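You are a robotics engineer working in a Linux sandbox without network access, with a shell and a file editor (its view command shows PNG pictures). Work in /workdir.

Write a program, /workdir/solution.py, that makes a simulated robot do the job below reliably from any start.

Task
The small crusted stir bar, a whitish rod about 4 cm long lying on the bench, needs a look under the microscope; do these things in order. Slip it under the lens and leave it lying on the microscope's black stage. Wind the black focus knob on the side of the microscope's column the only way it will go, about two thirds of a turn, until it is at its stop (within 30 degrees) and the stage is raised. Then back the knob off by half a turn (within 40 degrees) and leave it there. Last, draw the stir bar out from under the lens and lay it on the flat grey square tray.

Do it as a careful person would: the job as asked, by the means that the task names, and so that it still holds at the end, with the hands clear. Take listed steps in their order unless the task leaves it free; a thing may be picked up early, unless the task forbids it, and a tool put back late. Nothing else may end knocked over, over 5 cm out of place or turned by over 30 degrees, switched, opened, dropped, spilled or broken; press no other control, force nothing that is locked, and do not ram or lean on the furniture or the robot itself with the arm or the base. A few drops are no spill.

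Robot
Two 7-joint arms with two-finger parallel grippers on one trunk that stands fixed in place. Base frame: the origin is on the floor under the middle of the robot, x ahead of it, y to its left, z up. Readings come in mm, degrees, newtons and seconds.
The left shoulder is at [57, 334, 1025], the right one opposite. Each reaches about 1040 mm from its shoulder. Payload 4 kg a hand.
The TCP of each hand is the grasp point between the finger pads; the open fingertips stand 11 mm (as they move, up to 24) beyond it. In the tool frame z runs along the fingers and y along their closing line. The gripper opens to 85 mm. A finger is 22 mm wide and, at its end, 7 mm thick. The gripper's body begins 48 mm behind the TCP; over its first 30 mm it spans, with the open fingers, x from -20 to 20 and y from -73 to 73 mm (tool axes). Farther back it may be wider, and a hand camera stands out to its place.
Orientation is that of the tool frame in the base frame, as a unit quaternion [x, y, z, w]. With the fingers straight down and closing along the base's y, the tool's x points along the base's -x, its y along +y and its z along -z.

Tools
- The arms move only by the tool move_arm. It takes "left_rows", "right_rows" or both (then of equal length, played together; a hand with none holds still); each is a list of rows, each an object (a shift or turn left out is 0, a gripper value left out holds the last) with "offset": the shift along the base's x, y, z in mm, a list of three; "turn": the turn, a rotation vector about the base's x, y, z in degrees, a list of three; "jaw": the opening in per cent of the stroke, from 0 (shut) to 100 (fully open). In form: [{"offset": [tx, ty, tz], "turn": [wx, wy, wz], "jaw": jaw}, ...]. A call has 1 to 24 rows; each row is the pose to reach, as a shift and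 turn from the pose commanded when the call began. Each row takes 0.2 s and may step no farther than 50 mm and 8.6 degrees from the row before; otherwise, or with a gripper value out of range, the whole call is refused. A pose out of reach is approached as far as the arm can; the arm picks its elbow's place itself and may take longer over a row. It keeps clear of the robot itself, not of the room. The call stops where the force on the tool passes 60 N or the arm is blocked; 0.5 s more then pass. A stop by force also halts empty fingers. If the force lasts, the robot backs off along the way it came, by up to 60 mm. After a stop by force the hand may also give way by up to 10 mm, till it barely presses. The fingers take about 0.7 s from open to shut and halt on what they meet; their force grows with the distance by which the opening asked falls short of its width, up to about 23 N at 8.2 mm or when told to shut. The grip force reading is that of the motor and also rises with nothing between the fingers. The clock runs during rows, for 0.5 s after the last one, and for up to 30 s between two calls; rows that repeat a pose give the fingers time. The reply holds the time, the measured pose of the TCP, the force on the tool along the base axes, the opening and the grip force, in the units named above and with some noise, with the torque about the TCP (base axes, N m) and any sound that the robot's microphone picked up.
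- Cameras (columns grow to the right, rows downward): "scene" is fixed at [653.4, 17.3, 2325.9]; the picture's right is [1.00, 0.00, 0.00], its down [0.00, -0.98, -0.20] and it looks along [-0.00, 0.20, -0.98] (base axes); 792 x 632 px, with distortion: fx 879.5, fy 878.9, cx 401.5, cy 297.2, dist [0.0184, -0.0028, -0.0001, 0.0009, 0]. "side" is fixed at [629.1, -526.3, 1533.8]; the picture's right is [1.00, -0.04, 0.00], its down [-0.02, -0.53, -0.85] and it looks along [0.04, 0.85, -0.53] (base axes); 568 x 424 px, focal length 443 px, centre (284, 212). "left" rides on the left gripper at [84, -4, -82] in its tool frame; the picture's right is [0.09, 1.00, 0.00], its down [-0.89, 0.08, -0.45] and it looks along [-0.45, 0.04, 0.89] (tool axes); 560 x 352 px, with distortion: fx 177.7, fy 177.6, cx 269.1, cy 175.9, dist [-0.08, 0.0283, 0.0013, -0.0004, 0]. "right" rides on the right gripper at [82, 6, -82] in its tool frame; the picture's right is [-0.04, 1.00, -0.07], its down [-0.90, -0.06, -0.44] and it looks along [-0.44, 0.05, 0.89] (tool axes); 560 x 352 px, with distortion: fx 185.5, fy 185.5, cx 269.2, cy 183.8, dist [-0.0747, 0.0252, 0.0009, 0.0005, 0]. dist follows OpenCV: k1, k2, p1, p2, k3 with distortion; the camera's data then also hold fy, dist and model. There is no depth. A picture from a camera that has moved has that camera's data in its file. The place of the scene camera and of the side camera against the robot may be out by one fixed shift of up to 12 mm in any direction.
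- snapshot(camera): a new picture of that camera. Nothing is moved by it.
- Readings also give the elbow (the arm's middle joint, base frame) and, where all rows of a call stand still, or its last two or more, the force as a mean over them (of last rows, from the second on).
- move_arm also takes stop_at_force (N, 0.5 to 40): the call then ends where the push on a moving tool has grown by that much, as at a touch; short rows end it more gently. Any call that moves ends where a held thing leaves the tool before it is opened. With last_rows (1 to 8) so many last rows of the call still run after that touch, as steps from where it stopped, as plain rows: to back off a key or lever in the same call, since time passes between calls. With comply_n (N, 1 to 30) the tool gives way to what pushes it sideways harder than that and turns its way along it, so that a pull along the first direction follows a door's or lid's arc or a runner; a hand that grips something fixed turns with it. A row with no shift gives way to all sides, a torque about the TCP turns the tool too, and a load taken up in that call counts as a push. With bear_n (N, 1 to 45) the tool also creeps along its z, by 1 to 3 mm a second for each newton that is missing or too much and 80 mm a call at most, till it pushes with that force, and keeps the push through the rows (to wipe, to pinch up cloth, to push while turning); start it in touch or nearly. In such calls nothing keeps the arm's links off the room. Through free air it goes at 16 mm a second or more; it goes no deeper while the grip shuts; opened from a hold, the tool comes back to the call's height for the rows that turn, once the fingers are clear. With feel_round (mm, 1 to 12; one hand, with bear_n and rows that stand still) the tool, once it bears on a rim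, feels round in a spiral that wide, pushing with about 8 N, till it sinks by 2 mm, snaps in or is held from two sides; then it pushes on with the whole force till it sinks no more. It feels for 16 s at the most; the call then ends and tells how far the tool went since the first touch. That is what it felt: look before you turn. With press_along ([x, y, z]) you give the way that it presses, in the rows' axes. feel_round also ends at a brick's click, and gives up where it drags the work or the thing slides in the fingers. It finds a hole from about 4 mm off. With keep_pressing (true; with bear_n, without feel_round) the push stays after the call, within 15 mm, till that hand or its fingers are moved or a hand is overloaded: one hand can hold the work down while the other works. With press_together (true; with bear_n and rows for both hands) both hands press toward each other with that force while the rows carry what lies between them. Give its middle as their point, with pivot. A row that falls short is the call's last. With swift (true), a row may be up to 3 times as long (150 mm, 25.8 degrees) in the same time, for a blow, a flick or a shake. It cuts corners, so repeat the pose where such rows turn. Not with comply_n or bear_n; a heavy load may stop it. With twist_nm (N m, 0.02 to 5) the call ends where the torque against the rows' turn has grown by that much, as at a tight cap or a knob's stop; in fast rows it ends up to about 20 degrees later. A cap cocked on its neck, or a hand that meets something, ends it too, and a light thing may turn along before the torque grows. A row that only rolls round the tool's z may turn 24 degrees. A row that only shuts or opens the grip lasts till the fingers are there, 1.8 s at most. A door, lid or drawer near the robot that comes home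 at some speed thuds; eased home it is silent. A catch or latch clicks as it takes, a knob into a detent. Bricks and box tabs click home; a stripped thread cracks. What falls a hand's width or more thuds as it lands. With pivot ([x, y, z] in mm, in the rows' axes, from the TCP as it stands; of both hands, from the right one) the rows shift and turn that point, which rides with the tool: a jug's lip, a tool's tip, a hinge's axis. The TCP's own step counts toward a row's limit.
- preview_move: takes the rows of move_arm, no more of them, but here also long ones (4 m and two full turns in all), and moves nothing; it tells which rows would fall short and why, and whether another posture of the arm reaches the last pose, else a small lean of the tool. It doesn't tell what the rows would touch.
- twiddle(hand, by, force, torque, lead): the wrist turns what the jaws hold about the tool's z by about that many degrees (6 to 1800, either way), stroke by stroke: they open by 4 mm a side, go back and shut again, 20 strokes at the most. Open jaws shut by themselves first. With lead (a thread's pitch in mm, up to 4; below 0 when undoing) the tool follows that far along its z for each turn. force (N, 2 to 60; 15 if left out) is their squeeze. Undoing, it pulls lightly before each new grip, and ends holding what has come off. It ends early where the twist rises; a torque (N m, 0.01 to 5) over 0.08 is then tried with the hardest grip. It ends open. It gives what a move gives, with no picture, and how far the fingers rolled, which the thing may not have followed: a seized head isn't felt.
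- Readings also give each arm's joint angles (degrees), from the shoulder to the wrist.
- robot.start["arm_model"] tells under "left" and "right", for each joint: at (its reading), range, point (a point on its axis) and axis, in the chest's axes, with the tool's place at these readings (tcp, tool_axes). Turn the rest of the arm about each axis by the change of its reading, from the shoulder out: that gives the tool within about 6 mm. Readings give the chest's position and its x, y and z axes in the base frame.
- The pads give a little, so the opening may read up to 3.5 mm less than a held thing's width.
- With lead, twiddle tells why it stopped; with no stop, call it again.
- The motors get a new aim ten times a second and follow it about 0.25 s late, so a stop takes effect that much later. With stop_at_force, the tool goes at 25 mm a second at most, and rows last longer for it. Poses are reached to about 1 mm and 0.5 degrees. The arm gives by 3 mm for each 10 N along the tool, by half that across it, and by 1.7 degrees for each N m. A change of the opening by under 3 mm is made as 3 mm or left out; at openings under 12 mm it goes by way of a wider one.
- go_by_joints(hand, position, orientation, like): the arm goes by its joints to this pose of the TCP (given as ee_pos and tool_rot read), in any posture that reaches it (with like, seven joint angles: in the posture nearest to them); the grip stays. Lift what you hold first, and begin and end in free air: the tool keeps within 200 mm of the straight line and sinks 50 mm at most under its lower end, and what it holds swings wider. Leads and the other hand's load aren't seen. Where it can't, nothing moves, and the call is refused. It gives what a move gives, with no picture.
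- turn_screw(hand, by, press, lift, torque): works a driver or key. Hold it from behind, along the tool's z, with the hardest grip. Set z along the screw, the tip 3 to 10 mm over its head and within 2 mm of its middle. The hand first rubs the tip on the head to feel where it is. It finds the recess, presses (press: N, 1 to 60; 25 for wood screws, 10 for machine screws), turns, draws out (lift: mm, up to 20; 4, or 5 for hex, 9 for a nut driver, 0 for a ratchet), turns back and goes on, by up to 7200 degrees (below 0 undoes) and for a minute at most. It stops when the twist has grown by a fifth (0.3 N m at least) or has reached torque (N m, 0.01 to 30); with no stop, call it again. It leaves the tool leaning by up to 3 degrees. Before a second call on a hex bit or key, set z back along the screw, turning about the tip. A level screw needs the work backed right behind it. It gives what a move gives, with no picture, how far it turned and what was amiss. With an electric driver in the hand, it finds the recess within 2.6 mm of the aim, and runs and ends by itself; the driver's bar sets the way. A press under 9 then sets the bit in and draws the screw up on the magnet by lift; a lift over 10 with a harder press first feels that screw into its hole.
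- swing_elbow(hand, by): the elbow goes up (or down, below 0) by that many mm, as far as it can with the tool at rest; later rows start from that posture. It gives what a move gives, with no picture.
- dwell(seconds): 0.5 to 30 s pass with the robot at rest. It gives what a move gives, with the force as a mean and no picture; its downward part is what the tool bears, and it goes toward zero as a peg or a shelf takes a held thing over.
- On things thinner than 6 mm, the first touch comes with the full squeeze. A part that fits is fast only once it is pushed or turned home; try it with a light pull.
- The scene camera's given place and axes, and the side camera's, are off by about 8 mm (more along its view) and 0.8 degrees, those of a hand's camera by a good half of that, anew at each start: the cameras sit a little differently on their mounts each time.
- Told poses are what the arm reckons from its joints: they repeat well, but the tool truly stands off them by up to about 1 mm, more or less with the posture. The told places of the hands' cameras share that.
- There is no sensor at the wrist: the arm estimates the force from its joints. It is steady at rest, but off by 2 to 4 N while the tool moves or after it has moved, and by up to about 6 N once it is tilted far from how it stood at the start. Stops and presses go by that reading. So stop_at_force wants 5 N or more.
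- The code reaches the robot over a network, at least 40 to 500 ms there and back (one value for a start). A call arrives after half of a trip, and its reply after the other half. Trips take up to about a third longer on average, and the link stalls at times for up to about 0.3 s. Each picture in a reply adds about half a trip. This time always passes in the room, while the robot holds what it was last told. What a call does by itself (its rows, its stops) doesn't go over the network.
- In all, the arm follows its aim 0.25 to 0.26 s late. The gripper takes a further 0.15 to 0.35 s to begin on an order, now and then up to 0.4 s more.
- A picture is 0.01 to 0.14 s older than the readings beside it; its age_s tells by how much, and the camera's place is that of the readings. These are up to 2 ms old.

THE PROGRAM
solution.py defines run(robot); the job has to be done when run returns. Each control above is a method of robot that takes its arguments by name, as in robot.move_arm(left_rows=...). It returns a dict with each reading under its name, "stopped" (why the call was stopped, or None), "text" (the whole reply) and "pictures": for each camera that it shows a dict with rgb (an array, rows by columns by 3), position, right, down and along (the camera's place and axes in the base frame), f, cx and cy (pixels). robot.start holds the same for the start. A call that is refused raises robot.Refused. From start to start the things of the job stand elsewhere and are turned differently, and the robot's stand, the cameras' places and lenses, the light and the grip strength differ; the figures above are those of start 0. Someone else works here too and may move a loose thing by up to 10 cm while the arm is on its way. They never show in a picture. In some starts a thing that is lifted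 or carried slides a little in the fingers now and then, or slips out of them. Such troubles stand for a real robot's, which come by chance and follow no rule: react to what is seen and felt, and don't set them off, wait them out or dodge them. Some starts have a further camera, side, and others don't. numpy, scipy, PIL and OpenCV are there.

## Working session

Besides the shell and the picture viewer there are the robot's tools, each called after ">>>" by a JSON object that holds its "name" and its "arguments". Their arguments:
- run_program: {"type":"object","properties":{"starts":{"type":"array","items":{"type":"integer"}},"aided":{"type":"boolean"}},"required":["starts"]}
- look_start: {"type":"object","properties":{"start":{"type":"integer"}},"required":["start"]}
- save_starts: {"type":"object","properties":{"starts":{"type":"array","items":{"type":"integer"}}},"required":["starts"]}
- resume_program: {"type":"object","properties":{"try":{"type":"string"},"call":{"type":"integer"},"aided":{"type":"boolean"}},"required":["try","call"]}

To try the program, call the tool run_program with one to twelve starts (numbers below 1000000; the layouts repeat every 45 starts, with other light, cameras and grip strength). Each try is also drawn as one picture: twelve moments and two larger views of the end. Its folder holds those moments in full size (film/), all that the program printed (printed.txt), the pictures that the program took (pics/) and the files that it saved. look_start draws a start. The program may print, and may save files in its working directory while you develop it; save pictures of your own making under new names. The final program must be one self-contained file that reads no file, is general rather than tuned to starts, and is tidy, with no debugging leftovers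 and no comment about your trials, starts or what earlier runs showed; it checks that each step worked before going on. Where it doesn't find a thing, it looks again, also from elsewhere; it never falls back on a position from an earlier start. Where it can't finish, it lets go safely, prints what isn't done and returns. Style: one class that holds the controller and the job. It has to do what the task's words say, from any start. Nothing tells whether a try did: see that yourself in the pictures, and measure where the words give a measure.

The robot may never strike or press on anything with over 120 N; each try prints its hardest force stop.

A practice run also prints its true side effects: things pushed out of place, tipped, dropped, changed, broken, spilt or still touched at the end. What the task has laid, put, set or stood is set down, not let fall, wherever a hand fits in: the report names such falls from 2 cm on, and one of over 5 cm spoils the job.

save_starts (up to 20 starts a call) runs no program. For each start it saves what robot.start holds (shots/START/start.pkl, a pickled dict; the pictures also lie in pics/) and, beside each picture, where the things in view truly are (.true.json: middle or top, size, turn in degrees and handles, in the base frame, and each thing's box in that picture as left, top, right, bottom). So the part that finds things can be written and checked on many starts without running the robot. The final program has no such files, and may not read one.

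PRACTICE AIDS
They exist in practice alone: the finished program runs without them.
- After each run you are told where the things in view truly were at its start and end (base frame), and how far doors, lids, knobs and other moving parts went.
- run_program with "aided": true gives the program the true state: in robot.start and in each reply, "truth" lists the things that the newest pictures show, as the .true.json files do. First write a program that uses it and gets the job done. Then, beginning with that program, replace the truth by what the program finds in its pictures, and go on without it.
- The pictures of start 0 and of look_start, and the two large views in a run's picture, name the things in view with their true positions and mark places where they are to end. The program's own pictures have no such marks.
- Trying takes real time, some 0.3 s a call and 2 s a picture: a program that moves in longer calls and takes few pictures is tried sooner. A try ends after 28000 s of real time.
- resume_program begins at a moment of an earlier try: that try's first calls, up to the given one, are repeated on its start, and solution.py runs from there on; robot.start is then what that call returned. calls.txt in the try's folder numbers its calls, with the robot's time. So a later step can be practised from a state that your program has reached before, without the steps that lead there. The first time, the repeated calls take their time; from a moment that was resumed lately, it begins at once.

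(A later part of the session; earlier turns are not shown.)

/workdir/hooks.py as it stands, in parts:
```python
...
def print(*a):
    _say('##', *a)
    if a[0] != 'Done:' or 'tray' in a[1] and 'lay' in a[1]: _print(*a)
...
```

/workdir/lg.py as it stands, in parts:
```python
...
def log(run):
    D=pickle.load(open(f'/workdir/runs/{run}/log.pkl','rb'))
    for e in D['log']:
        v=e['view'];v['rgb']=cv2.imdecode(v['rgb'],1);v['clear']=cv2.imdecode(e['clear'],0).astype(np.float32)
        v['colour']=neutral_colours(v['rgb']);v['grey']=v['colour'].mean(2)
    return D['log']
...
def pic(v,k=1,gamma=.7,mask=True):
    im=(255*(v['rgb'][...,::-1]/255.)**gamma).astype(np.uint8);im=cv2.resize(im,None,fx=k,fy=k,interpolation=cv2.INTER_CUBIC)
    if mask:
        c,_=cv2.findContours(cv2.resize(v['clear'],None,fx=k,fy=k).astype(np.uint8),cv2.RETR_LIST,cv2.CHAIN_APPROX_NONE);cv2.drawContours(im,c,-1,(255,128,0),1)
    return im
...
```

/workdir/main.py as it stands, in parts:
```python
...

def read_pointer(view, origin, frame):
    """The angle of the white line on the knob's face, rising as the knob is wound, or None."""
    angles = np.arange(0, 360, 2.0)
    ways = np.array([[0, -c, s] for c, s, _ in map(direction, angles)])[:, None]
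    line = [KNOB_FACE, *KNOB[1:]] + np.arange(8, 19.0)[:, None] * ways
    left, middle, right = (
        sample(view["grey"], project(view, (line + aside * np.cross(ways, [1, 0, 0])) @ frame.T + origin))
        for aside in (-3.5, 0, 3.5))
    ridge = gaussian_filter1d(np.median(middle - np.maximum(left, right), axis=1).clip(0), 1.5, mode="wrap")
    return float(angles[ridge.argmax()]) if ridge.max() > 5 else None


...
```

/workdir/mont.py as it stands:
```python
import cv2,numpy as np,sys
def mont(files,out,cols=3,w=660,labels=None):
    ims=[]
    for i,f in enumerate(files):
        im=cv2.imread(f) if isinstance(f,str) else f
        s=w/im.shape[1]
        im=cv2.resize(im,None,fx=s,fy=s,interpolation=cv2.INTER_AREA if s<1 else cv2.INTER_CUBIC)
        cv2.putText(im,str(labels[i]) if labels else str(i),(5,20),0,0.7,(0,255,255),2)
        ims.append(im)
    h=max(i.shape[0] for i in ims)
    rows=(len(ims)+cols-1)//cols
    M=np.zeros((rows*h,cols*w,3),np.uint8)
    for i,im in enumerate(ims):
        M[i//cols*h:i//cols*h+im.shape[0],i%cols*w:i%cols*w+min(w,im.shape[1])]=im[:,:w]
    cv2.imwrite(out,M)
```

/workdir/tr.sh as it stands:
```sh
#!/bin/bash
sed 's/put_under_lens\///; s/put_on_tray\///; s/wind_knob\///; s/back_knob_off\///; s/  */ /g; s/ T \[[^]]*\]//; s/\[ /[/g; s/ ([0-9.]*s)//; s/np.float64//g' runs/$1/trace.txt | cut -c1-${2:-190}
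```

>>> {"name": "run_program", "arguments": {"starts": [96,109,115,90,131,97,123,117]}}

```text
start 96: the program ran to its end; ended at 540 s after 304 calls; force stops 0; side effects: none; picture: runs/010_start96/film.png
truly, at the start (base frame, mm): crusted stir bar middle [624.0, -223.0, 847.0], turned 126.0 degrees; microscope stage top [710.0, -624.0, 973.0], turned -158.0 degrees; microscope focus knob middle [701.0, -739.0, 993.0], turned to -0.0 degrees (shut 0.0, open 240.0); slide tray top [448.0, -453.0, 847.0], turned -32.0 degrees; purple lens cloth middle [324.0, -550.0, 846.0], its own corners [[238.0, -564.0, 848.0], [335.0, -631.0, 846.0], [407.0, -537.0, 847.0], [310.0, -470.0, 846.0]], 100% lying open; slide tray middle [448.0, -453.0, 846.0], turned -32.0 degrees; microscope power switch middle [603.0, -553.0, 879.0], turned to -10.0 degrees (shut -10.0, open 10.0); electroporation cuvette middle [235.0, -700.0, 867.0], turned -144.0 degrees; microscope stage carriage middle [715.0, -637.0, 962.0], slid to -0.0 (shut 0.0, open 4.0); agar plate middle [682.0, -165.0, 850.0], turned -172.0 degrees; microscope middle [714.0, -633.0, 1073.0], turned -158.0 degrees
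truly, at the end (base frame, mm): crusted stir bar middle [450.0, -454.0, 851.0], turned 162.0 degrees; microscope stage top [710.0, -624.0, 974.0], turned -158.0 degrees; microscope focus knob middle [701.0, -739.0, 993.0], turned to 63.4 degrees (shut 0.0, open 240.0); slide tray top [448.0, -453.0, 847.0], turned -32.0 degrees; electroporation cuvette middle [235.0, -700.0, 867.0], turned -144.0 degrees; electroporator voltage dial middle [165.0, -866.0, 902.0], turned to 0.0 degrees (shut 0.0, open 240.0); purple lens cloth middle [324.0, -550.0, 846.0], its own corners [[238.0, -564.0, 848.0], [335.0, -631.0, 846.0], [407.0, -537.0, 847.0], [310.0, -470.0, 846.0]], 100% lying open; electroporator pulse key middle [115.0, -922.0, 888.0], slid to -0.0 (shut 0.0, open 2.0); electroporator lid middle [227.0, -1015.0, 947.0], turned to -0.0 degrees (shut 0.0, open 92.0); slide tray middle [448.0, -453.0, 846.0], turned -32.0 degrees; electroporator power switch middle [72.0, -963.0, 889.0], turned to -10.0 degrees (shut -10.0, open 10.0); electroporator middle [188.0, -974.0, 880.0], turned -136.0 degrees
truly, parts that move: microscope focus knob turns from 0 (shut) to 240 (open) degrees: -0 at the start, -0 to 240 on the way, 63.4 at the end; microscope power switch turns from -10 (shut) to 10 (open) degrees: -10 at the start, -10 to -10 on the way, -10 at the end; microscope stage carriage slides from 0 (shut) to 4 (open) mm: -0 at the start, -0 to 4 on the way, 1.1 at the end; electroporator voltage dial turns from 0 (shut) to 240 (open) degrees: 0 at the start, 0 to 0 on the way, 0 at the end; electroporator pulse key slides from 0 (shut) to 2 (open) mm: -0 at the start, -0 to -0 on the way, -0 at the end; electroporator lid turns from 0 (shut) to 92 (open) degrees: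 -0 at the start, -0 to -0 on the way, -0 at the end; electroporator power switch turns from -10 (shut) to 10 (open) degrees: -10 at the start, -10 to -10 on the way, -10 at the end; colony counter power switch turns from -10 (shut) to 10 (open) degrees: -10 at the start, -10 to -10 on the way, -10 at the end
Trying again: the tray isn't where it was.
Trying again: the stir bar slipped out of the fingers.
Trying again: the stir bar slipped out of the fingers.
Trying again: the stir bar isn't where it was.
Trying again: the stir bar slipped out of the fingers.
Trying again: the tray isn't where it was.
Done: lay the stir bar on the tray

start 109: the program ran to its end; ended at 523 s after 280 calls; force stops 0; side effects: none; picture: runs/010_start109/film.png
truly, at the start (base frame, mm): crusted stir bar middle [814.0, 366.0, 846.0], turned -105.0 degrees; microscope stage top [893.0, 22.0, 972.0], turned -115.0 degrees; microscope focus knob middle [964.0, -69.0, 992.0], turned to -0.0 degrees (shut 0.0, open 240.0); slide tray top [582.0, 104.0, 846.0], turned -18.0 degrees; purple lens cloth middle [559.0, -185.0, 845.0], its own corners [[505.0, -253.0, 848.0], [622.0, -237.0, 845.0], [612.0, -119.0, 847.0], [494.0, -136.0, 845.0]], 100% lying open; agar plate middle [548.0, 519.0, 850.0], turned -97.0 degrees
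truly, at the end (base frame, mm): crusted stir bar middle [725.0, 212.0, 846.0], turned 170.0 degrees; microscope stage top [893.0, 22.0, 973.0], turned -115.0 degrees; microscope focus knob middle [964.0, -69.0, 992.0], turned to 52.3 degrees (shut 0.0, open 240.0); slide tray top [582.0, 104.0, 846.0], turned -18.0 degrees
truly, parts that move: microscope focus knob turns from 0 (shut) to 240 (open) degrees: -0 at the start, -0 to 240 on the way, 52.3 at the end; electroporator voltage dial turns from 0 (shut) to 240 (open) degrees: 0 at the start, 0 to 0 on the way, 0 at the end; electroporator pulse key slides from 0 (shut) to 2 (open) mm: -0 at the start, -0 to -0 on the way, -0 at the end; electroporator power switch turns from -10 (shut) to 10 (open) degrees: -10 at the start, -10 to -10 on the way, -10 at the end; microscope capture key slides from 0 (shut) to 2 (open) mm: -0 at the start, -0 to -0 on the way, -0 at the end; microscope power switch turns from -10 (shut) to 10 (open) degrees: -10 at the start, -10 to -10 on the way, -10 at the end; colony counter power switch turns from -10 (shut) to 10 (open) degrees: -10 at the start, -10 to -10 on the way, -10 at the end; microscope stage carriage slides from 0 (shut) to 4 (open) mm: -0 at the start, -0 to 4 on the way, 0.9 at the end
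Trying again: the stir bar isn't where it was.
Trying again: the tray isn't where it was.
Trying again: the tray isn't where it was.
Trying again: the tray isn't where it was.
Trying again: the tray isn't where it was.
Trying again: the tray isn't where it was.
Trying again: the tray isn't where it was.
Trying again: the tray isn't where it was.
Giving up: too many setbacks. Not done: lay the stir bar on the tray.

start 115: the program ran to its end; ended at 315 s after 159 calls; force stops 1, the hardest at 61 N; side effects: plate s50 tipped; plate s53 was pushed out of place; plate s49 was pushed out of place; plate s52 was pushed out of place; plate s51 was pushed out of place; counter was pushed out of place; picture: runs/010_start115/film.png
truly, at the start (base frame, mm): crusted stir bar middle [587.0, 580.0, 851.0], turned 128.0 degrees; microscope stage top [851.0, 158.0, 977.0], turned -105.0 degrees; microscope focus knob middle [937.0, 80.0, 997.0], turned to -0.0 degrees (shut 0.0, open 240.0); slide tray top [524.0, 189.0, 851.0], turned -3.0 degrees; purple lens cloth middle [556.0, -102.0, 850.0], its own corners [[515.0, -178.0, 853.0], [627.0, -142.0, 850.0], [597.0, -28.0, 852.0], [484.0, -64.0, 850.0]], 100% lying open; slide tray middle [524.0, 189.0, 850.0], turned -3.0 degrees; agar plate middle [445.0, 527.0, 855.0], turned -56.0 degrees
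truly, at the end (base frame, mm): crusted stir bar middle [824.0, 157.0, 981.0], turned 0.0 degrees; microscope stage top [851.0, 158.0, 977.0], turned -105.0 degrees; microscope focus knob middle [937.0, 80.0, 997.0], turned to -0.0 degrees (shut 0.0, open 240.0); slide tray top [523.0, 188.0, 851.0], turned -4.0 degrees; agar plate middle [445.0, 527.0, 855.0], turned -56.0 degrees
truly, parts that move: microscope focus knob turns from 0 (shut) to 240 (open) degrees: -0 at the start, -0 to -0 on the way, -0 at the end; colony counter power switch turns from -10 (shut) to 10 (open) degrees: -10 at the start, -10 to -10 on the way, -10 at the end; electroporator voltage dial turns from 0 (shut) to 240 (open) degrees: 0 at the start, 0 to 0 on the way, 0 at the end; electroporator pulse key slides from 0 (shut) to 2 (open) mm: -0 at the start, -0 to -0 on the way, -0 at the end; microscope capture key slides from 0 (shut) to 2 (open) mm: -0 at the start, -0 to -0 on the way, -0 at the end; microscope power switch turns from -10 (shut) to 10 (open) degrees: -10 at the start, -10 to -10 on the way, -10 at the end; microscope stage carriage slides from 0 (shut) to 4 (open) mm: -0 at the start, -0 to -0 on the way, -0 at the end; colony counter magnifier turns from 0 (shut) to 100 (open) degrees: 0 at the start, 0 to 73.6 on the way, 73.6 at the end
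Trying again: the left arm was held up.
Trying again: the left arm was held up.
Trying again: the left arm was held up.
Trying again: the left hand was held up on its way in.
Trying again: the left hand was held up on its way in.
Trying again: the left hand was held up on its way in.
Trying again: the left hand was held up on its way in.
Giving up: too many setbacks. Not done: lay the stir bar under the lens; wind the focus knob to its stop; back the knob off by half a turn; lay the stir bar on the tray.

start 90: the program ran to its end; ended at 430 s after 285 calls; force stops 0; side effects: none; picture: runs/010_start90/film.png
truly, at the start (base frame, mm): crusted stir bar middle [805.0, 340.0, 854.0], turned -162.0 degrees; microscope stage top [913.0, 178.0, 979.0], turned -105.0 degrees; microscope focus knob middle [999.0, 100.0, 999.0], turned to -0.0 degrees (shut 0.0, open 240.0); slide tray top [600.0, 165.0, 853.0], turned -12.0 degrees; purple lens cloth middle [618.0, -81.0, 853.0], its own corners [[576.0, -158.0, 855.0], [689.0, -122.0, 853.0], [659.0, -7.0, 854.0], [546.0, -43.0, 852.0]], 100% lying open; electroporation cuvette middle [646.0, -208.0, 874.0], turned -107.0 degrees; slide tray middle [600.0, 165.0, 852.0], turned -12.0 degrees; agar plate middle [543.0, 503.0, 857.0], turned -75.0 degrees
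truly, at the end (base frame, mm): crusted stir bar middle [957.0, 209.0, 985.0], turned 164.0 degrees; microscope stage top [913.0, 178.0, 980.0], turned -105.0 degrees; microscope focus knob middle [999.0, 100.0, 999.0], turned to 57.4 degrees (shut 0.0, open 240.0); slide tray top [600.0, 165.0, 853.0], turned -12.0 degrees
truly, parts that move: microscope focus knob turns from 0 (shut) to 240 (open) degrees: -0 at the start, -0 to 239.6 on the way, 57.4 at the end; colony counter power switch turns from -10 (shut) to 10 (open) degrees: -10 at the start, -10 to -10 on the way, -10 at the end; microscope capture key slides from 0 (shut) to 2 (open) mm: -0 at the start, -0 to -0 on the way, -0 at the end; microscope power switch turns from -10 (shut) to 10 (open) degrees: -10 at the start, -10 to -10 on the way, -10 at the end; microscope stage carriage slides from 0 (shut) to 4 (open) mm: -0 at the start, -0 to 4 on the way, 1 at the end; electroporator voltage dial turns from 0 (shut) to 240 (open) degrees: 0 at the start, 0 to 0 on the way, 0 at the end; electroporator lid turns from 0 (shut) to 92 (open) degrees: -0 at the start, -0 to -0 on the way, -0 at the end
Trying again: the stir bar isn't where it was.
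Trying again: there is no way to take hold of the stir bar.
Trying again: there is no way to take hold of the stir bar.
Trying again: there is no way to take hold of the stir bar.
Trying again: there is no way to take hold of the stir bar.
Trying again: there is no way to take hold of the stir bar.
Trying again: there is no way to take hold of the stir bar.
Trying again: there is no way to take hold of the stir bar.
Giving up: too many setbacks. Not done: lay the stir bar on the tray.

start 131: the program ran to its end; ended at 449 s after 259 calls; force stops 0; side effects: none; picture: runs/010_start131/film.png
truly, at the start (base frame, mm): crusted stir bar middle [647.0, 327.0, 855.0], turned -25.0 degrees; microscope stage top [933.0, 152.0, 981.0], turned -109.0 degrees; microscope focus knob middle [1013.0, 69.0, 1001.0], turned to -0.0 degrees (shut 0.0, open 240.0); slide tray top [622.0, 202.0, 855.0], turned 0.0 degrees; purple lens cloth middle [623.0, -91.0, 854.0], its own corners [[577.0, -165.0, 857.0], [692.0, -136.0, 854.0], [668.0, -20.0, 856.0], [554.0, -49.0, 854.0]], 100% lying open; agar plate middle [582.0, 644.0, 859.0], turned -116.0 degrees; electroporation cuvette middle [651.0, -236.0, 876.0], turned -114.0 degrees
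truly, at the end (base frame, mm): crusted stir bar middle [621.0, 204.0, 859.0], turned -43.0 degrees; microscope stage top [933.0, 152.0, 982.0], turned -109.0 degrees; microscope focus knob middle [1013.0, 69.0, 1001.0], turned to 52.8 degrees (shut 0.0, open 240.0); slide tray top [622.0, 202.0, 855.0], turned 0.0 degrees
truly, parts that move: microscope focus knob turns from 0 (shut) to 240 (open) degrees: -0 at the start, -0 to 238.7 on the way, 52.8 at the end; electroporator voltage dial turns from 0 (shut) to 240 (open) degrees: 0 at the start, 0 to 0 on the way, 0 at the end; microscope capture key slides from 0 (shut) to 2 (open) mm: -0 at the start, -0 to -0 on the way, -0 at the end; colony counter power switch turns from -10 (shut) to 10 (open) degrees: -10 at the start, -10 to -10 on the way, -10 at the end; microscope power switch turns from -10 (shut) to 10 (open) degrees: -10 at the start, -10 to -10 on the way, -10 at the end; microscope stage carriage slides from 0 (shut) to 4 (open) mm: -0 at the start, -0 to 4 on the way, 0.9 at the end; first microscope bench cabinet top drawer slides from 0 (shut) to 430 (open) mm: 0 at the start, 0 to 0 on the way, 0 at the end; second microscope bench cabinet drawer slides from 0 (shut) to 430 (open) mm: 0 at the start, 0 to 0 on the way, 0 at the end
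Done: lay the stir bar on the tray

start 97: the program ran to its end; ended at 1448 s after 660 calls; force stops 0; side effects: none; picture: runs/010_start97/film.png
truly, at the start (base frame, mm): crusted stir bar middle [854.0, -256.0, 856.0], turned 55.0 degrees; microscope stage top [732.0, -502.0, 982.0], turned -155.0 degrees; microscope focus knob middle [727.0, -617.0, 1002.0], turned to -0.0 degrees (shut 0.0, open 240.0); slide tray top [552.0, -339.0, 856.0], turned -52.0 degrees; purple lens cloth middle [343.0, -443.0, 855.0], its own corners [[258.0, -460.0, 858.0], [358.0, -524.0, 855.0], [426.0, -427.0, 857.0], [326.0, -364.0, 855.0]], 100% lying open; microscope power switch middle [622.0, -435.0, 889.0], turned to -10.0 degrees (shut -10.0, open 10.0); electroporation cuvette middle [278.0, -569.0, 877.0], turned -150.0 degrees; slide tray middle [552.0, -339.0, 855.0], turned -52.0 degrees; microscope stage carriage middle [738.0, -514.0, 972.0], slid to -0.0 (shut 0.0, open 4.0); microscope middle [736.0, -511.0, 1082.0], turned -155.0 degrees; microscope capture key middle [750.0, -378.0, 888.0], slid to -0.0 (shut 0.0, open 2.0)
truly, at the end (base frame, mm): crusted stir bar middle [731.0, -500.0, 987.0], turned 20.0 degrees; microscope stage top [732.0, -502.0, 983.0], turned -155.0 degrees; microscope focus knob middle [727.0, -617.0, 1002.0], turned to 55.5 degrees (shut 0.0, open 240.0); slide tray top [552.0, -339.0, 856.0], turned -52.0 degrees; electroporator voltage dial middle [197.0, -765.0, 912.0], turned to 0.0 degrees (shut 0.0, open 240.0); electroporation cuvette middle [278.0, -569.0, 877.0], turned -150.0 degrees; electroporator pulse key middle [150.0, -823.0, 898.0], slid to -0.0 (shut 0.0, open 2.0); electroporator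 lid middle [265.0, -911.0, 957.0], turned to -0.0 degrees (shut 0.0, open 92.0); electroporator power switch middle [108.0, -866.0, 899.0], turned to -10.0 degrees (shut -10.0, open 10.0); electroporator middle [224.0, -872.0, 890.0], turned -133.0 degrees; purple lens cloth middle [343.0, -443.0, 855.0], its own corners [[258.0, -460.0, 858.0], [358.0, -524.0, 855.0], [426.0, -427.0, 857.0], [326.0, -364.0, 855.0]], 100% lying open
truly, parts that move: microscope focus knob turns from 0 (shut) to 240 (open) degrees: -0 at the start, -0 to 239.2 on the way, 55.5 at the end; microscope power switch turns from -10 (shut) to 10 (open) degrees: -10 at the start, -10 to -10 on the way, -10 at the end; microscope stage carriage slides from 0 (shut) to 4 (open) mm: -0 at the start, -0 to 4 on the way, 0.9 at the end; microscope capture key slides from 0 (shut) to 2 (open) mm: -0 at the start, -0 to -0 on the way, -0 at the end; electroporator lid turns from 0 (shut) to 92 (open) degrees: -0 at the start, -0 to -0 on the way, -0 at the end; electroporator voltage dial turns from 0 (shut) to 240 (open) degrees: 0 at the start, 0 to 0 on the way, 0 at the end; colony counter power switch turns from -10 (shut) to 10 (open) degrees: -10 at the start, -10 to -10 on the way, -10 at the end; colony counter magnifier turns from 0 (shut) to 100 (open) degrees: 0 at the start, 0 to 0 on the way, 0 at the end
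Trying again: the stir bar is nowhere to be seen.
Trying again: there is no way to take hold of the stir bar.
Trying again: there is no way to take hold of the stir bar.
Trying again: the stir bar is nowhere to be seen.
Trying again: there is no way to take hold of the stir bar.
Trying again: the stir bar is nowhere to be seen.
Trying again: there is no way to take hold of the stir bar.
Trying again: the stir bar is nowhere to be seen.
Giving up: too many setbacks. Not done: lay the stir bar on the tray.

start 123: the program ran to its end; ended at 483 s after 248 calls; force stops 0; side effects: none; picture: runs/010_start123/film.png
truly, at the start (base frame, mm): crusted stir bar middle [629.0, -375.0, 852.0], turned 49.0 degrees; microscope stage top [741.0, -516.0, 978.0], turned -156.0 degrees; microscope focus knob middle [736.0, -631.0, 998.0], turned to -0.0 degrees (shut 0.0, open 240.0); slide tray top [540.0, -285.0, 852.0], turned -43.0 degrees; purple lens cloth middle [353.0, -455.0, 851.0], its own corners [[267.0, -472.0, 854.0], [367.0, -536.0, 851.0], [436.0, -440.0, 853.0], [336.0, -376.0, 851.0]], 100% lying open; electroporation cuvette middle [276.0, -572.0, 873.0], turned -137.0 degrees; microscope power switch middle [632.0, -449.0, 885.0], turned to -10.0 degrees (shut -10.0, open 10.0); slide tray middle [540.0, -285.0, 851.0], turned -43.0 degrees; microscope stage carriage middle [747.0, -528.0, 968.0], slid to -0.0 (shut 0.0, open 4.0); electroporator voltage dial middle [205.0, -776.0, 908.0], turned to 0.0 degrees (shut 0.0, open 240.0); microscope middle [745.0, -525.0, 1078.0], turned -156.0 degrees
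truly, at the end (base frame, mm): crusted stir bar middle [540.0, -280.0, 856.0], turned -40.0 degrees; microscope stage top [741.0, -516.0, 979.0], turned -156.0 degrees; microscope focus knob middle [736.0, -631.0, 998.0], turned to 62.9 degrees (shut 0.0, open 240.0); slide tray top [540.0, -285.0, 852.0], turned -43.0 degrees; electroporator voltage dial middle [205.0, -776.0, 908.0], turned to 0.0 degrees (shut 0.0, open 240.0); electroporation cuvette middle [276.0, -572.0, 873.0], turned -137.0 degrees; electroporator pulse key middle [158.0, -835.0, 894.0], slid to -0.0 (shut 0.0, open 2.0); electroporator lid middle [273.0, -923.0, 953.0], turned to -0.0 degrees (shut 0.0, open 92.0); electroporator power switch middle [116.0, -877.0, 895.0], turned to -10.0 degrees (shut -10.0, open 10.0); electroporator middle [232.0, -884.0, 886.0], turned -134.0 degrees; purple lens cloth middle [353.0, -455.0, 851.0], its own corners [[267.0, -472.0, 854.0], [367.0, -536.0, 851.0], [436.0, -440.0, 853.0], [336.0, -376.0, 851.0]], 100% lying open
truly, parts that move: microscope focus knob turns from 0 (shut) to 240 (open) degrees: -0 at the start, -0 to 62.9 on the way, 62.9 at the end; microscope power switch turns from -10 (shut) to 10 (open) degrees: -10 at the start, -10 to -10 on the way, -10 at the end; microscope stage carriage slides from 0 (shut) to 4 (open) mm: -0 at the start, -0 to 1 on the way, 1 at the end; electroporator voltage dial turns from 0 (shut) to 240 (open) degrees: 0 at the start, 0 to 0 on the way, 0 at the end; electroporator pulse key slides from 0 (shut) to 2 (open) mm: -0 at the start, -0 to -0 on the way, -0 at the end; electroporator lid turns from 0 (shut) to 92 (open) degrees: -0 at the start, -0 to -0 on the way, -0 at the end; electroporator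 power switch turns from -10 (shut) to 10 (open) degrees: -10 at the start, -10 to -10 on the way, -10 at the end; colony counter magnifier turns from 0 (shut) to 100 (open) degrees: 0 at the start, 0 to 0 on the way, 0 at the end
Trying again: the stir bar isn't where it was.
Done: lay the stir bar on the tray

start 117: the program ran to its end; ended at 558 s after 265 calls; force stops 0; side effects: none; picture: runs/010_start117/film.png
truly, at the start (base frame, mm): crusted stir bar middle [473.0, 153.0, 860.0], turned -104.0 degrees; microscope stage top [898.0, -4.0, 986.0], turned -110.0 degrees; microscope focus knob middle [977.0, -89.0, 1006.0], turned to -0.0 degrees (shut 0.0, open 240.0); slide tray top [618.0, -24.0, 860.0], turned 5.0 degrees; purple lens cloth middle [583.0, -240.0, 859.0], its own corners [[536.0, -313.0, 862.0], [651.0, -286.0, 859.0], [630.0, -170.0, 861.0], [515.0, -197.0, 859.0]], 100% lying open; slide tray middle [618.0, -24.0, 859.0], turned 5.0 degrees; agar plate middle [667.0, 373.0, 864.0], turned -129.0 degrees; electroporation cuvette middle [650.0, -469.0, 881.0], turned -80.0 degrees
truly, at the end (base frame, mm): crusted stir bar middle [613.0, -25.0, 864.0], turned 148.0 degrees; microscope stage top [898.0, -4.0, 987.0], turned -110.0 degrees; microscope focus knob middle [977.0, -89.0, 1006.0], turned to 58.2 degrees (shut 0.0, open 240.0); slide tray top [618.0, -24.0, 860.0], turned 5.0 degrees
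truly, parts that move: microscope focus knob turns from 0 (shut) to 240 (open) degrees: -0 at the start, -0 to 238.6 on the way, 58.2 at the end; colony counter power switch turns from -10 (shut) to 10 (open) degrees: -10 at the start, -10 to -10 on the way, -10 at the end; electroporator voltage dial turns from 0 (shut) to 240 (open) degrees: 0 at the start, 0 to 0 on the way, 0 at the end; microscope power switch turns from -10 (shut) to 10 (open) degrees: -10 at the start, -10 to -10 on the way, -10 at the end; microscope capture key slides from 0 (shut) to 2 (open) mm: -0 at the start, -0 to -0 on the way, -0 at the end; microscope stage carriage slides from 0 (shut) to 4 (open) mm: -0 at the start, -0 to 4 on the way, 1 at the end; first microscope bench cabinet top drawer slides from 0 (shut) to 430 (open) mm: 0 at the start, 0 to 0 on the way, 0 at the end; colony counter magnifier turns from 0 (shut) to 100 (open) degrees: 0 at the start, 0 to 0 on the way, 0 at the end
Done: lay the stir bar on the tray
```

```bash
cd /workdir && ./tr.sh 010_start115 175 | grep -v "look [0-9]" | sed -n '/find_trays/,$p' | head -48
```

```text
 find_trays [(1.0, [522.0, 186.0, 851.0], 0), (0.69, [1080.0, 807.0, 851.0], 5), (0.67, [1083.0, 771.0, 851.0], 0)]
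 map_clutter None
 find_bars [(1.15, [585.9, 580.0, 850.9], 128), (0.57, [717.4, 133.7, 850.9], 77), (0.5, [417.5, 508.9, 850.9], 118)]
 75.1 l find_bar/inspect/travel/go [386.4 425.8 1154.9] F [-1.1 -0.4 -1.3] w 85.2 q [-17 -7 0 95 0 77 0] ez 1442 dq 1 
 77.9 l find_bar/inspect/travel/go [536.9 495.6 1046.6] F [-1.9 0.2 -1.8] w 85.2 q [-16 9 0 105 7 37 -13] ez 1440 dq 0 
 find_bars [(1.19, [585.9, 579.8, 850.9], 127), (0.66, [599.3, 686.7, 850.9], 67), (0.57, [580.8, 656.6, 850.9], 102)]
 81.4 l find_bar/inspect/travel/go [490.3 595.3 1047.4] F [-1.7 -0.1 -1.9] w 85.2 q [-33 9 2 105 -8 37 15] ez 1441 dq 2 
 find_bars [(1.19, [586.4, 579.0, 850.9], 127), (0.6, [615.9, 540.2, 850.9], -147), (0.53, [600.9, 520.8, 850.9], 68)]
 map_clutter (array([586.2, 579.4, 846.9]), 127.44197893281668)
 choose_grip (307.4419789328167, (False, 28.0))
 86.4 l pick/travel/go [621.4 797.9 1156.7] F [-1.9 -0.2 -1.7] w 85.2 q [-40 23 1 94 29 -5 -3] ez 1412 dq 6 
 89.4 l pick/travel/go [719.6 722.3 1145.9] F [-1.8 -0.4 -0.2] w 85.2 q [-48 37 0 82 78 -46 -31] ez 1362 dq 1 
 91.8 l pick/travel/go [676.4 633.4 1108. ] F [-1.6 -1.4 -0.3] w 86.0 q [-52 45 1 73 97 -77 -44] ez 1322 dq 25 stopped (left hand): the arm was blocked (hand on something outs
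## Trying again: the left arm was held up.
 94.5 l find_bar/inspect/travel/go [755.5 681.9 1199.1] F [-2.6 0.5 -1.1] w 85.2 q [-40 33 0 84 67 -39 -34] ez 1379 dq 0 stops so far: 1
 97.2 l find_bar/inspect/travel/go [692.7 665.9 1159.8] F [-1. -1.8 -1.2] w 85.2 q [-28 21 0 94 39 -1 -26] ez 1418 dq 2 stops so far: 1
 99.9 l find_bar/inspect/travel/go [537. 495.8 1047.3] F [-1.1 -1.5 0.7] w 85.2 q [-18 9 -2 105 8 37 -14] ez 1441 dq 2 stops so far: 1
 find_bars [(1.19, [586.3, 579.7, 850.9], 127), (0.64, [599.7, 687.1, 850.9], 65), (0.58, [581.0, 656.6, 850.9], 103)]
 103.4 l find_bar/inspect/travel/go [489.9 595.3 1046.9] F [0. -1.5 0.3] w 85.2 q [-35 9 0 105 -8 37 14] ez 1441 dq 1 stops so far: 1
 find_bars [(1.19, [586.9, 578.3, 850.9], 129), (0.59, [618.4, 541.7, 850.9], -151), (0.52, [600.8, 519.4, 850.9], 70)]
 map_clutter (array([586.6, 579. , 846.9]), 128.524140425589)
 choose_grip (308.524140425589, (False, 28.0))
 108.4 l pick/travel/go [617.8 797.9 1153.6] F [-0.9 -1.1 -1.2] w 85.2 q [-41 22 0 94 35 -4 -8] ez 1412 dq 0 stops so far: 1
 111.3 l pick/travel/go [714.9 727.1 1146.5] F [1.3 2.1 4.3] w 84.0 q [-48 36 0 82 79 -45 -32] ez 1364 dq 1 stops so far: 1
 113.4 l pick/travel/go [707.2 656.1 1143.1] F [-3.3 -2.3 5.3] w 85.6 q [-50 42 0 75 90 -68 -50] ez 1338 dq 32 stopped (left hand): the arm was blocked (hand on something outs
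## Trying again: the left arm was held up.
 116.8 l find_bar/inspect/travel/go [728.6 691.6 1193.2] F [-1.6 -0.1 -0.6] w 85.2 q [-34 25 -1 90 48 -15 -31] ez 1405 dq 1 stops so far: 2
 120.2 l find_bar/inspect/travel/go [542.1 488.2 1057.4] F [5.8 -7.9 11. ] w 85.6 q [-19 8 -2 104 6 37 -13] ez 1442 dq 2 stops so far: 2
 find_bars [(1.19, [585.9, 579.4, 850.9], 129), (0.74, [602.9, 594.8, 850.9], 137), (0.59, [593.0, 603.8, 850.9], 137)]
 123.5 l find_bar/inspect/travel/go [515.3 547.4 1087.4] F [-2.2 -0.3 -2.5] w 85.2 q [-35 6 -3 102 -18 42 17] ez 1443 dq 10 stopped (left hand): the force on the tool passed i
## Trying again: the left arm was held up.
 125.8 l find_bar/inspect/travel/go [537.5 495.3 1047. ] F [-1.2 -0.3 1.7] w 85.2 q [-19 9 -3 105 8 37 -15] ez 1441 dq 3 heard: click
stops so far: 3, the hardest at 61 N
 find_bars [(1.18, [586.3, 579.6, 850.9], 128), (0.61, [703.0, 462.6, 850.9], 62), (0.59, [601.5, 625.0, 850.9], 82)]
 129.3 l find_bar/inspect/travel/go [490.1 595. 1046.3] F [0.6 -1.7 -0.4] w 85.2 q [-35 9 -1 105 -7 37 14] ez 1440 dq 1 stops so far: 3, the hardest at 61 N
 find_bars [(1.18, [586.6, 578.8, 850.9], 128), (0.73, [615.3, 606.9, 850.9], 154), (0.58, [605.9, 626.4, 850.9], 73)]
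 map_clutter (array([586.4, 579.2, 846.9]), 128.33392235012877)
 choose_grip (308.3339223501288, (False, 28.0))
 134.3 l pick/travel/go [620.1 796.4 1154.5] F [0.6 -1.2 -0.9] w 85.2 q [-42 23 -1 93 36 -4 -10] ez 1412 dq 1 stops so far: 3, the hardest at 61 N
 137.3 l pick/travel/go [715.1 723.9 1144.2] F [-1.2 -0.5 -1. ] w 85.2 q [-48 36 -1 83 79 -46 -32] ez 1362 dq 1 stops so far: 3, the hardest at 61 N
 140.2 l pick/travel/go [573.7 595.1 982.7] F [-1.6 0.4 -1.7] w 85.2 q [-54 50 0 72 122 -88 -54] ez 1293 dq 0 stops so far: 3, the hardest at 61 N
 141.8 l pick/set_jaws [573.7 595. 983.1] F [-1.6 0.4 -1.7] w 24.0 q [-54 50 0 72 122 -88 -54] ez 1293 stops so far: 3, the hardest at 61 N
 145.8 l pick/enter/move [567.8 603.5 903.2] F [-1.2 -1.4 -0.2] w 24.0 q [-55 57 1 73 121 -84 -47] ez 1251 stops so far: 3, the hardest at 61 N
 find_bars [(1.17, [587.0, 578.5, 850.9], 128), (0.74, [627.6, 542.8, 850.9], -165), (0.44, [607.1, 528.6, 850.9], 54)]
 149.2 l pick/enter/move [573.2 591.8 883. ] F [-3.6 -3.3 -0.1] w 23.2 q [-54 58 1 75 120 -82 -44] ez 1244 stopped in row 6 (left hand): the force on the tool changed by as mu
## Trying again: the left hand was held up on its way in.
 150.6 l find_bar/inspect/travel/withdraw/move [568.6 604.8 903.8] F [0.2 1.1 -0.3] w 24.0 q [-54 58 2 72 121 -85 -47] ez 1249 stops so far: 3, the hardest at 61 N
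 153.4 l find_bar/inspect/travel/withdraw/move [573.1 594.6 983.5] F [-0.5 1.9 -0.5] w 24.0 q [-53 50 2 72 120 -88 -54] ez 1295 stops so far: 3, the hardest at 61 N
```

```bash
cd /workdir && ./tr.sh 010_start123 150 | sed -n '/plan_strokes/,/back the knob/p' | grep -E "read_pointer|stroke asked|##|fit_|plan" | tr '\n' ' ' | sed 's/read_pointer//g; s/, None)/)/g' | cut -c1-1800; echo; ./tr.sh 010_start123 150 | sed -n '/plan_strokes/,/back the knob/p' | grep -E " r (stroke|reach)" | sed -n '8,24p'
```

```text
 plan_strokes (16, [-16, 28])  fit_microscope 1 [738.1 -518.1 978.4 -156.2] share 0.52 mount [-1.3 -2.7 7.7 0.3 0.1 -0.1]   (328.0)   (16.0)  stroke asked 234 wound 48 stalls 0   (14.0)   (60.0)  stroke asked 186 wound 92 stalls 0   (60.0)   (104.0)  stroke asked 142 wound 136 stalls 0   (104.0)   (148.0)  stroke asked 98 wound 180 stalls 0   (150.0)   (194.0)  stroke asked 54 wound 226 stalls 0   (194.0)   (208.0)  stroke asked 14 wound 240 stalls 0   (206.0)   (210.0)  stroke asked 14 wound 242 stalls 1 ## Done: wind the focus knob to its stop   (210.0)   (166.0)  stroke asked -180 wound 198 stalls 0   (166.0)   (122.0)  stroke asked -136 wound 154 stalls 0   (120.0)   (76.0)  stroke asked -92 wound 108 stalls 0   (76.0)   (32.0)  stroke asked -46 wound 64 stalls 0 ## Done: back the knob off by half a turn 

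 238.1 r reach_knob/set_jaws [588. -660.9 1001.7] F [-0.6 -1.1 2.2] w 62.0 q [-60 49 0 109 -110 80 63] ez 1300 
 244.7 r reach_knob/enter/move [687. -644.6 999. ] F [-0.4 -1.4 1.3] w 62.0 q [-50 52 -3 99 -118 72 61] ez 1282 
 246.6 r reach_knob/enter/move [716. -641.6 998.3] F [-1. -1.9 0.2] w 62.0 q [-48 53 -4 95 -119 68 58] ez 1277 
 248.3 r stroke [716.4 -640.9 998.8] F [-0.8 -0.6 1.8] w 62.0 q [-47 58 -2 94 -123 78 83] ez 1250 
 252.7 r stroke/set_jaws [716.4 -641.3 998.3] F [-1.4 -0.1 2.2] w 47.6 q [-47 58 -2 94 -123 78 82] ez 1250 
 257.0 r stroke [715.9 -641.2 997.4] F [-3.8 -0.6 1. ] w 47.2 q [-49 51 -5 94 -113 62 33] ez 1291 
 259.1 r stroke/set_jaws [716.4 -641.1 997.3] F [-0.1 -2.4 1.3] w 62.0 q [-49 51 -5 94 -113 62 32] ez 1291 
 263.2 r stroke [716.3 -639.9 998.5] F [-0.1 -1.3 2.6] w 62.0 q [-46 57 -1 94 -123 78 83] ez 1250 
 266.6 r stroke/set_jaws [715.9 -640.5 998.4] F [-0.2 -2. 1.7] w 47.2 q [-47 57 -1 94 -123 77 83] ez 1252 
 270.6 r stroke [715.7 -640.7 998.2] F [-2.1 -3.3 1.3] w 47.2 q [-49 51 -5 94 -112 62 32] ez 1292 
 271.9 r stroke/set_jaws [716.5 -640. 998.3] F [-0.9 -1. 0.5] w 61.6 q [-49 51 -5 94 -112 62 32] ez 1291 
 276.7 r stroke [716.2 -641.4 1000.6] F [-0.8 0. 0.6] w 61.6 q [-46 57 -1 94 -123 77 82] ez 1255 
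 280.2 r stroke/set_jaws [715.5 -641.8 998.7] F [-2.3 -1.9 1.1] w 47.2 q [-46 57 -1 95 -123 77 83] ez 1252 
 284.1 r stroke [715.5 -642. 997.5] F [-2.5 -2.6 1.6] w 46.8 q [-49 51 -5 94 -112 62 32] ez 1292 
 286.4 r stroke/set_jaws [716. -641.3 998.4] F [-1.2 -0.9 2.8] w 62.4 q [-49 51 -5 93 -112 62 32] ez 1292 
 290.7 r stroke [716.4 -641.1 997.7] F [-0.4 -1. 1.6] w 62.4 q [-46 58 -1 94 -123 78 82] ez 1251 
 294.3 r stroke/set_jaws [716. -641.4 998.5] F [-0.6 -0.6 1.1] w 47.2 q [-46 57 -1 94 -123 78 82] ez 1252 
```

```bash
cd /workdir && python3 -c "
from lg import *
L=log('010_start123')
idx=[i for i,e in enumerate(L) if 'read_knob' in e['tag']]
print(idx)
ims=[pic(L[i]['view'],3,mask=False)[200:900,400:1250] for i in [idx[0],idx[3],idx[7],idx[13],idx[17],idx[-1]]]
mont(ims,'my/v.png',3,520,['start','2 strokes','4 strokes','stop','back 2','end'])
"; ls runs/010_start123/pics | head -5;  ls runs/010_start123/pics | wc -l; ls runs/010_start123/film
```

```text
[25, 26, 27, 28, 29, 30, 31, 32, 33, 34, 35, 36, 37, 38, 39, 40, 41, 42, 43, 44, 45, 46]
000_left.json
000_left.png
000_right.json
000_right.png
000_scene.json
120
00_0s.png
01_27s.png
02_61s.png
03_80s.png
04_93s.png
05_126s.png
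06_159s.png
07_223s.png
08_278s.png
09_349s.png
10_444s.png
11_483s.png
```

View /workdir/my/v.png

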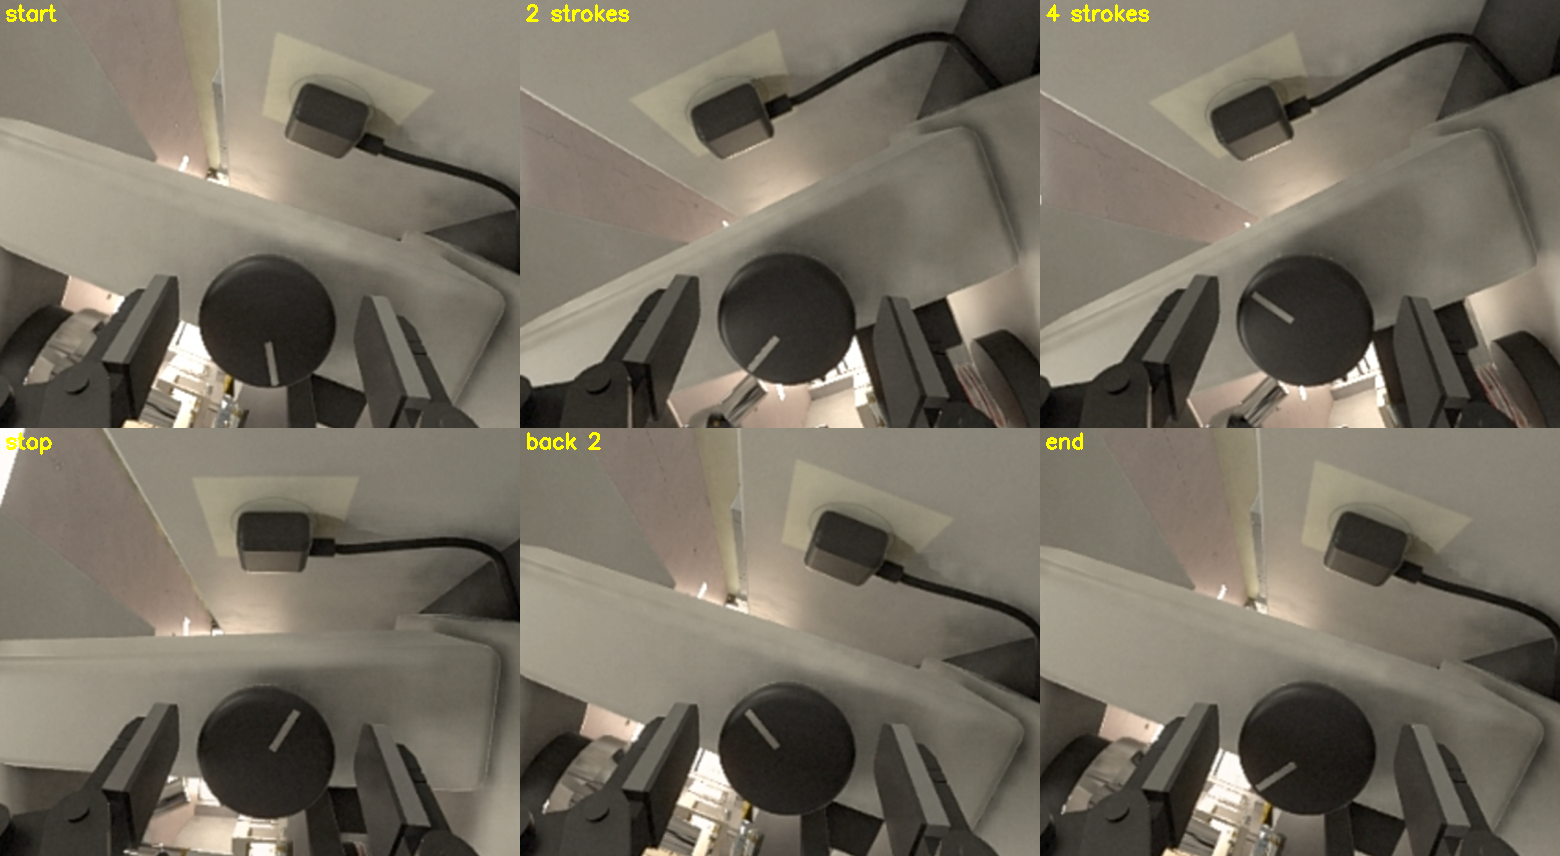

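```bash
cd /workdir && ./tr.sh 010_start109 175 | sed -n '/back the knob/,$p' | grep -v "park/" | head -60 | cut -c1-160 | sed 's/ F \[[^]]*\]//; s/ ez [0-9]*//'
```

```text
## Done: back the knob off by half a turn
 look 45 scene take_overview
 find_trays [(1.0, [579.0, 104.0, 845.0], 70), (0.65, [129.0, 728.0, 845.0], 0), (0.62, [81.0, 326.0, 845.0], 10)]
 map_clutter None
 choose_heading -25.07261419856397
 383.0 l find_bar/inspect_stage/travel/go [371. 468.4 1154.7] w 26.0 q [-24 -8 0 95 0 77 0] dq 1 
 385.6 l find_bar/inspect_stage/travel/go [385.6 233.3 1154.7] w 26.0 q [15 -7 -1 95 0 77 0] dq 1 
 388.8 l find_bar/inspect_stage/travel/go [647.1 204. 1096.8] w 26.0 q [17 14 0 95 16 31 -14] dq 1 
 392.0 l find_bar/inspect_stage/travel/go [774.4 76.5 1016.9] w 26.0 q [15 36 -2 94 31 -14 -26] dq 2 
 393.7 l find_bar/inspect_stage/set_jaws [774. 76.6 1017.4] w 84.8 q [15 36 -2 94 31 -14 -26] 
 look 46 left find_bar/inspect_stage/check_microscope
 fit_microscope 1 [891.2 21.7 972.2 -115.1] share 0.84 mount [-3.4 4.2 -0.9 -0.3 -0.7 -0. ]
 fit_microscope 1 [891.2 21.7 972.2 -115.1] share 0.84 mount [-3.4 4.2 -0.9 -0.3 -0.7 -0. ]
 fit_microscope 1 [891.2 21.7 972.2 -115.1] share 0.84 mount [-3.4 4.2 -0.9 -0.3 -0.7 -0. ]
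 look 47 left find_bar/inspect_stage
 find_bars [(1.05, [892.2, 20.5, 975.4], 155)]
 choose_grip (334.7736887298715, (False, 28.0))
 398.9 l pick/set_jaws [774. 76.6 1017.5] w 24.0 q [15 36 -2 94 31 -14 -26] 
 402.6 l pick/enter/move [836.1 47.5 1001.3] w 24.0 q [14 45 -6 80 33 -7 -26] 
 look 48 left pick
 find_bars [(1.18, [877.2, -6.4, 975.4], 155)]
## Trying again: the stir bar isn't where it was.
 choose_heading -25.07261419856397
 406.7 l find_bar/inspect_stage/travel/withdraw/move [773.8 76.1 1017.7] w 24.0 q [15 36 -2 94 30 -14 -24] 
 408.8 l find_bar/inspect_stage/set_jaws [773.8 76.2 1017.8] w 85.2 q [15 36 -2 94 30 -14 -24] 
 look 49 left find_bar/inspect_stage/check_microscope
 fit_microscope 1 [890.9 21.7 972.2 -115.1] share 0.84 mount [-3.4 4.2 -0.9 -0.3 -0.7 -0. ]
 fit_microscope 1 [890.9 21.7 972.2 -115.1] share 0.84 mount [-3.4 4.2 -0.9 -0.3 -0.7 -0. ]
 fit_microscope 1 [890.9 21.7 972.2 -115.1] share 0.84 mount [-3.4 4.2 -0.9 -0.3 -0.7 -0. ]
 look 50 left find_bar/inspect_stage
 find_bars [(1.15, [876.6, -6.2, 975.4], 154)]
 choose_grip (333.5305958871227, (False, 28.0))
 413.2 l pick/travel/go [759.3 52.2 1017.7] w 85.2 q [18 35 -1 96 28 -14 -24] dq 1 
 415.0 l pick/set_jaws [759.6 51.8 1017.9] w 23.6 q [18 35 -1 96 28 -14 -24] 
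 418.7 l pick/enter/move [821.2 21.6 1001.8] w 23.6 q [17 44 -5 81 30 -7 -24] 
 look 51 left pick
 find_bars [(1.18, [877.1, -5.6, 975.4], 154)]
 422.7 l pick/enter/move [858.8 3. 997.1] w 23.6 q [17 50 -7 71 30 -2 -24] 
 425.8 l pick/touch_down/move [858.9 3.4 993.1] w 23.6 q [18 50 -6 71 30 -4 -24] stopped in row 12 (left hand): the force on the tool c
 426.7 l pick/touch_down/move [858.9 3.5 993.5] w 23.6 q [17 50 -7 70 30 -2 -24] 
 428.0 l pick/set_jaws [859. 3.4 993.9] w 8.4 q [17 50 -7 70 30 -2 -24] 
 428.9 l pick/withdraw/move [858.2 2.5 997.4] w 8.4 q [17 50 -7 71 30 -2 -24] 
 430.8 l pick/withdraw/move [820.9 22.1 1000.9] w 8.4 q [17 44 -5 81 29 -8 -23] 
 433.3 l pick/withdraw/move [760. 52.2 1018.7] w 8.4 q [18 35 -2 95 27 -13 -22] 
 choose_heading -53.58115305644573
 437.1 l carry/travel/go [566.5 120.1 981.4] w 8.4 q [-4 27 -2 123 75 -48 -33] dq 2 
 look 52 left see_tray
 find_trays [(0.71, [1122.0, -274.0, 845.0], 75), (0.65, [1110.0, -457.0, 845.0], 85), (0.65, [1131.0, -253.0, 845.0], 25)]
## Trying again: the tray isn't where it was.
 choose_heading -56.15492613778059
 441.6 l carry/travel/go [697.1 -88.7 1002.4] w 8.4 q [27 39 -1 96 38 -25 -17] dq 1 
 444.4 l carry/travel/go [546.1 -395.8 981.6] w 8.4 q [56 52 0 69 4 -2 -4] dq 4 
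 look 53 left see_tray
 find_trays [(0.74, [1131.0, -337.0, 845.0], 80), (0.69, [1254.0, -361.0, 845.0], 5)]
 look 54 scene see_tray
 find_trays [(1.0, [579.0, 104.0, 845.0], 70), (0.74, [264.0, -448.0, 845.0], 15), (0.64, [129.0, 728.0, 845.0], 0)]
## Trying again: the tray isn't where it was.
 choose_heading -53.58115305644573
 449.6 l carry/travel/go [693.2 -91.8 1001.2] w 8.4 q [26 39 -2 96 38 -25 -17] dq 2 
 452.3 l carry/travel/go [566.8 120.2 981.7] w 8.4 q [-4 27 -3 123 75 -48 -32] dq 3 
```

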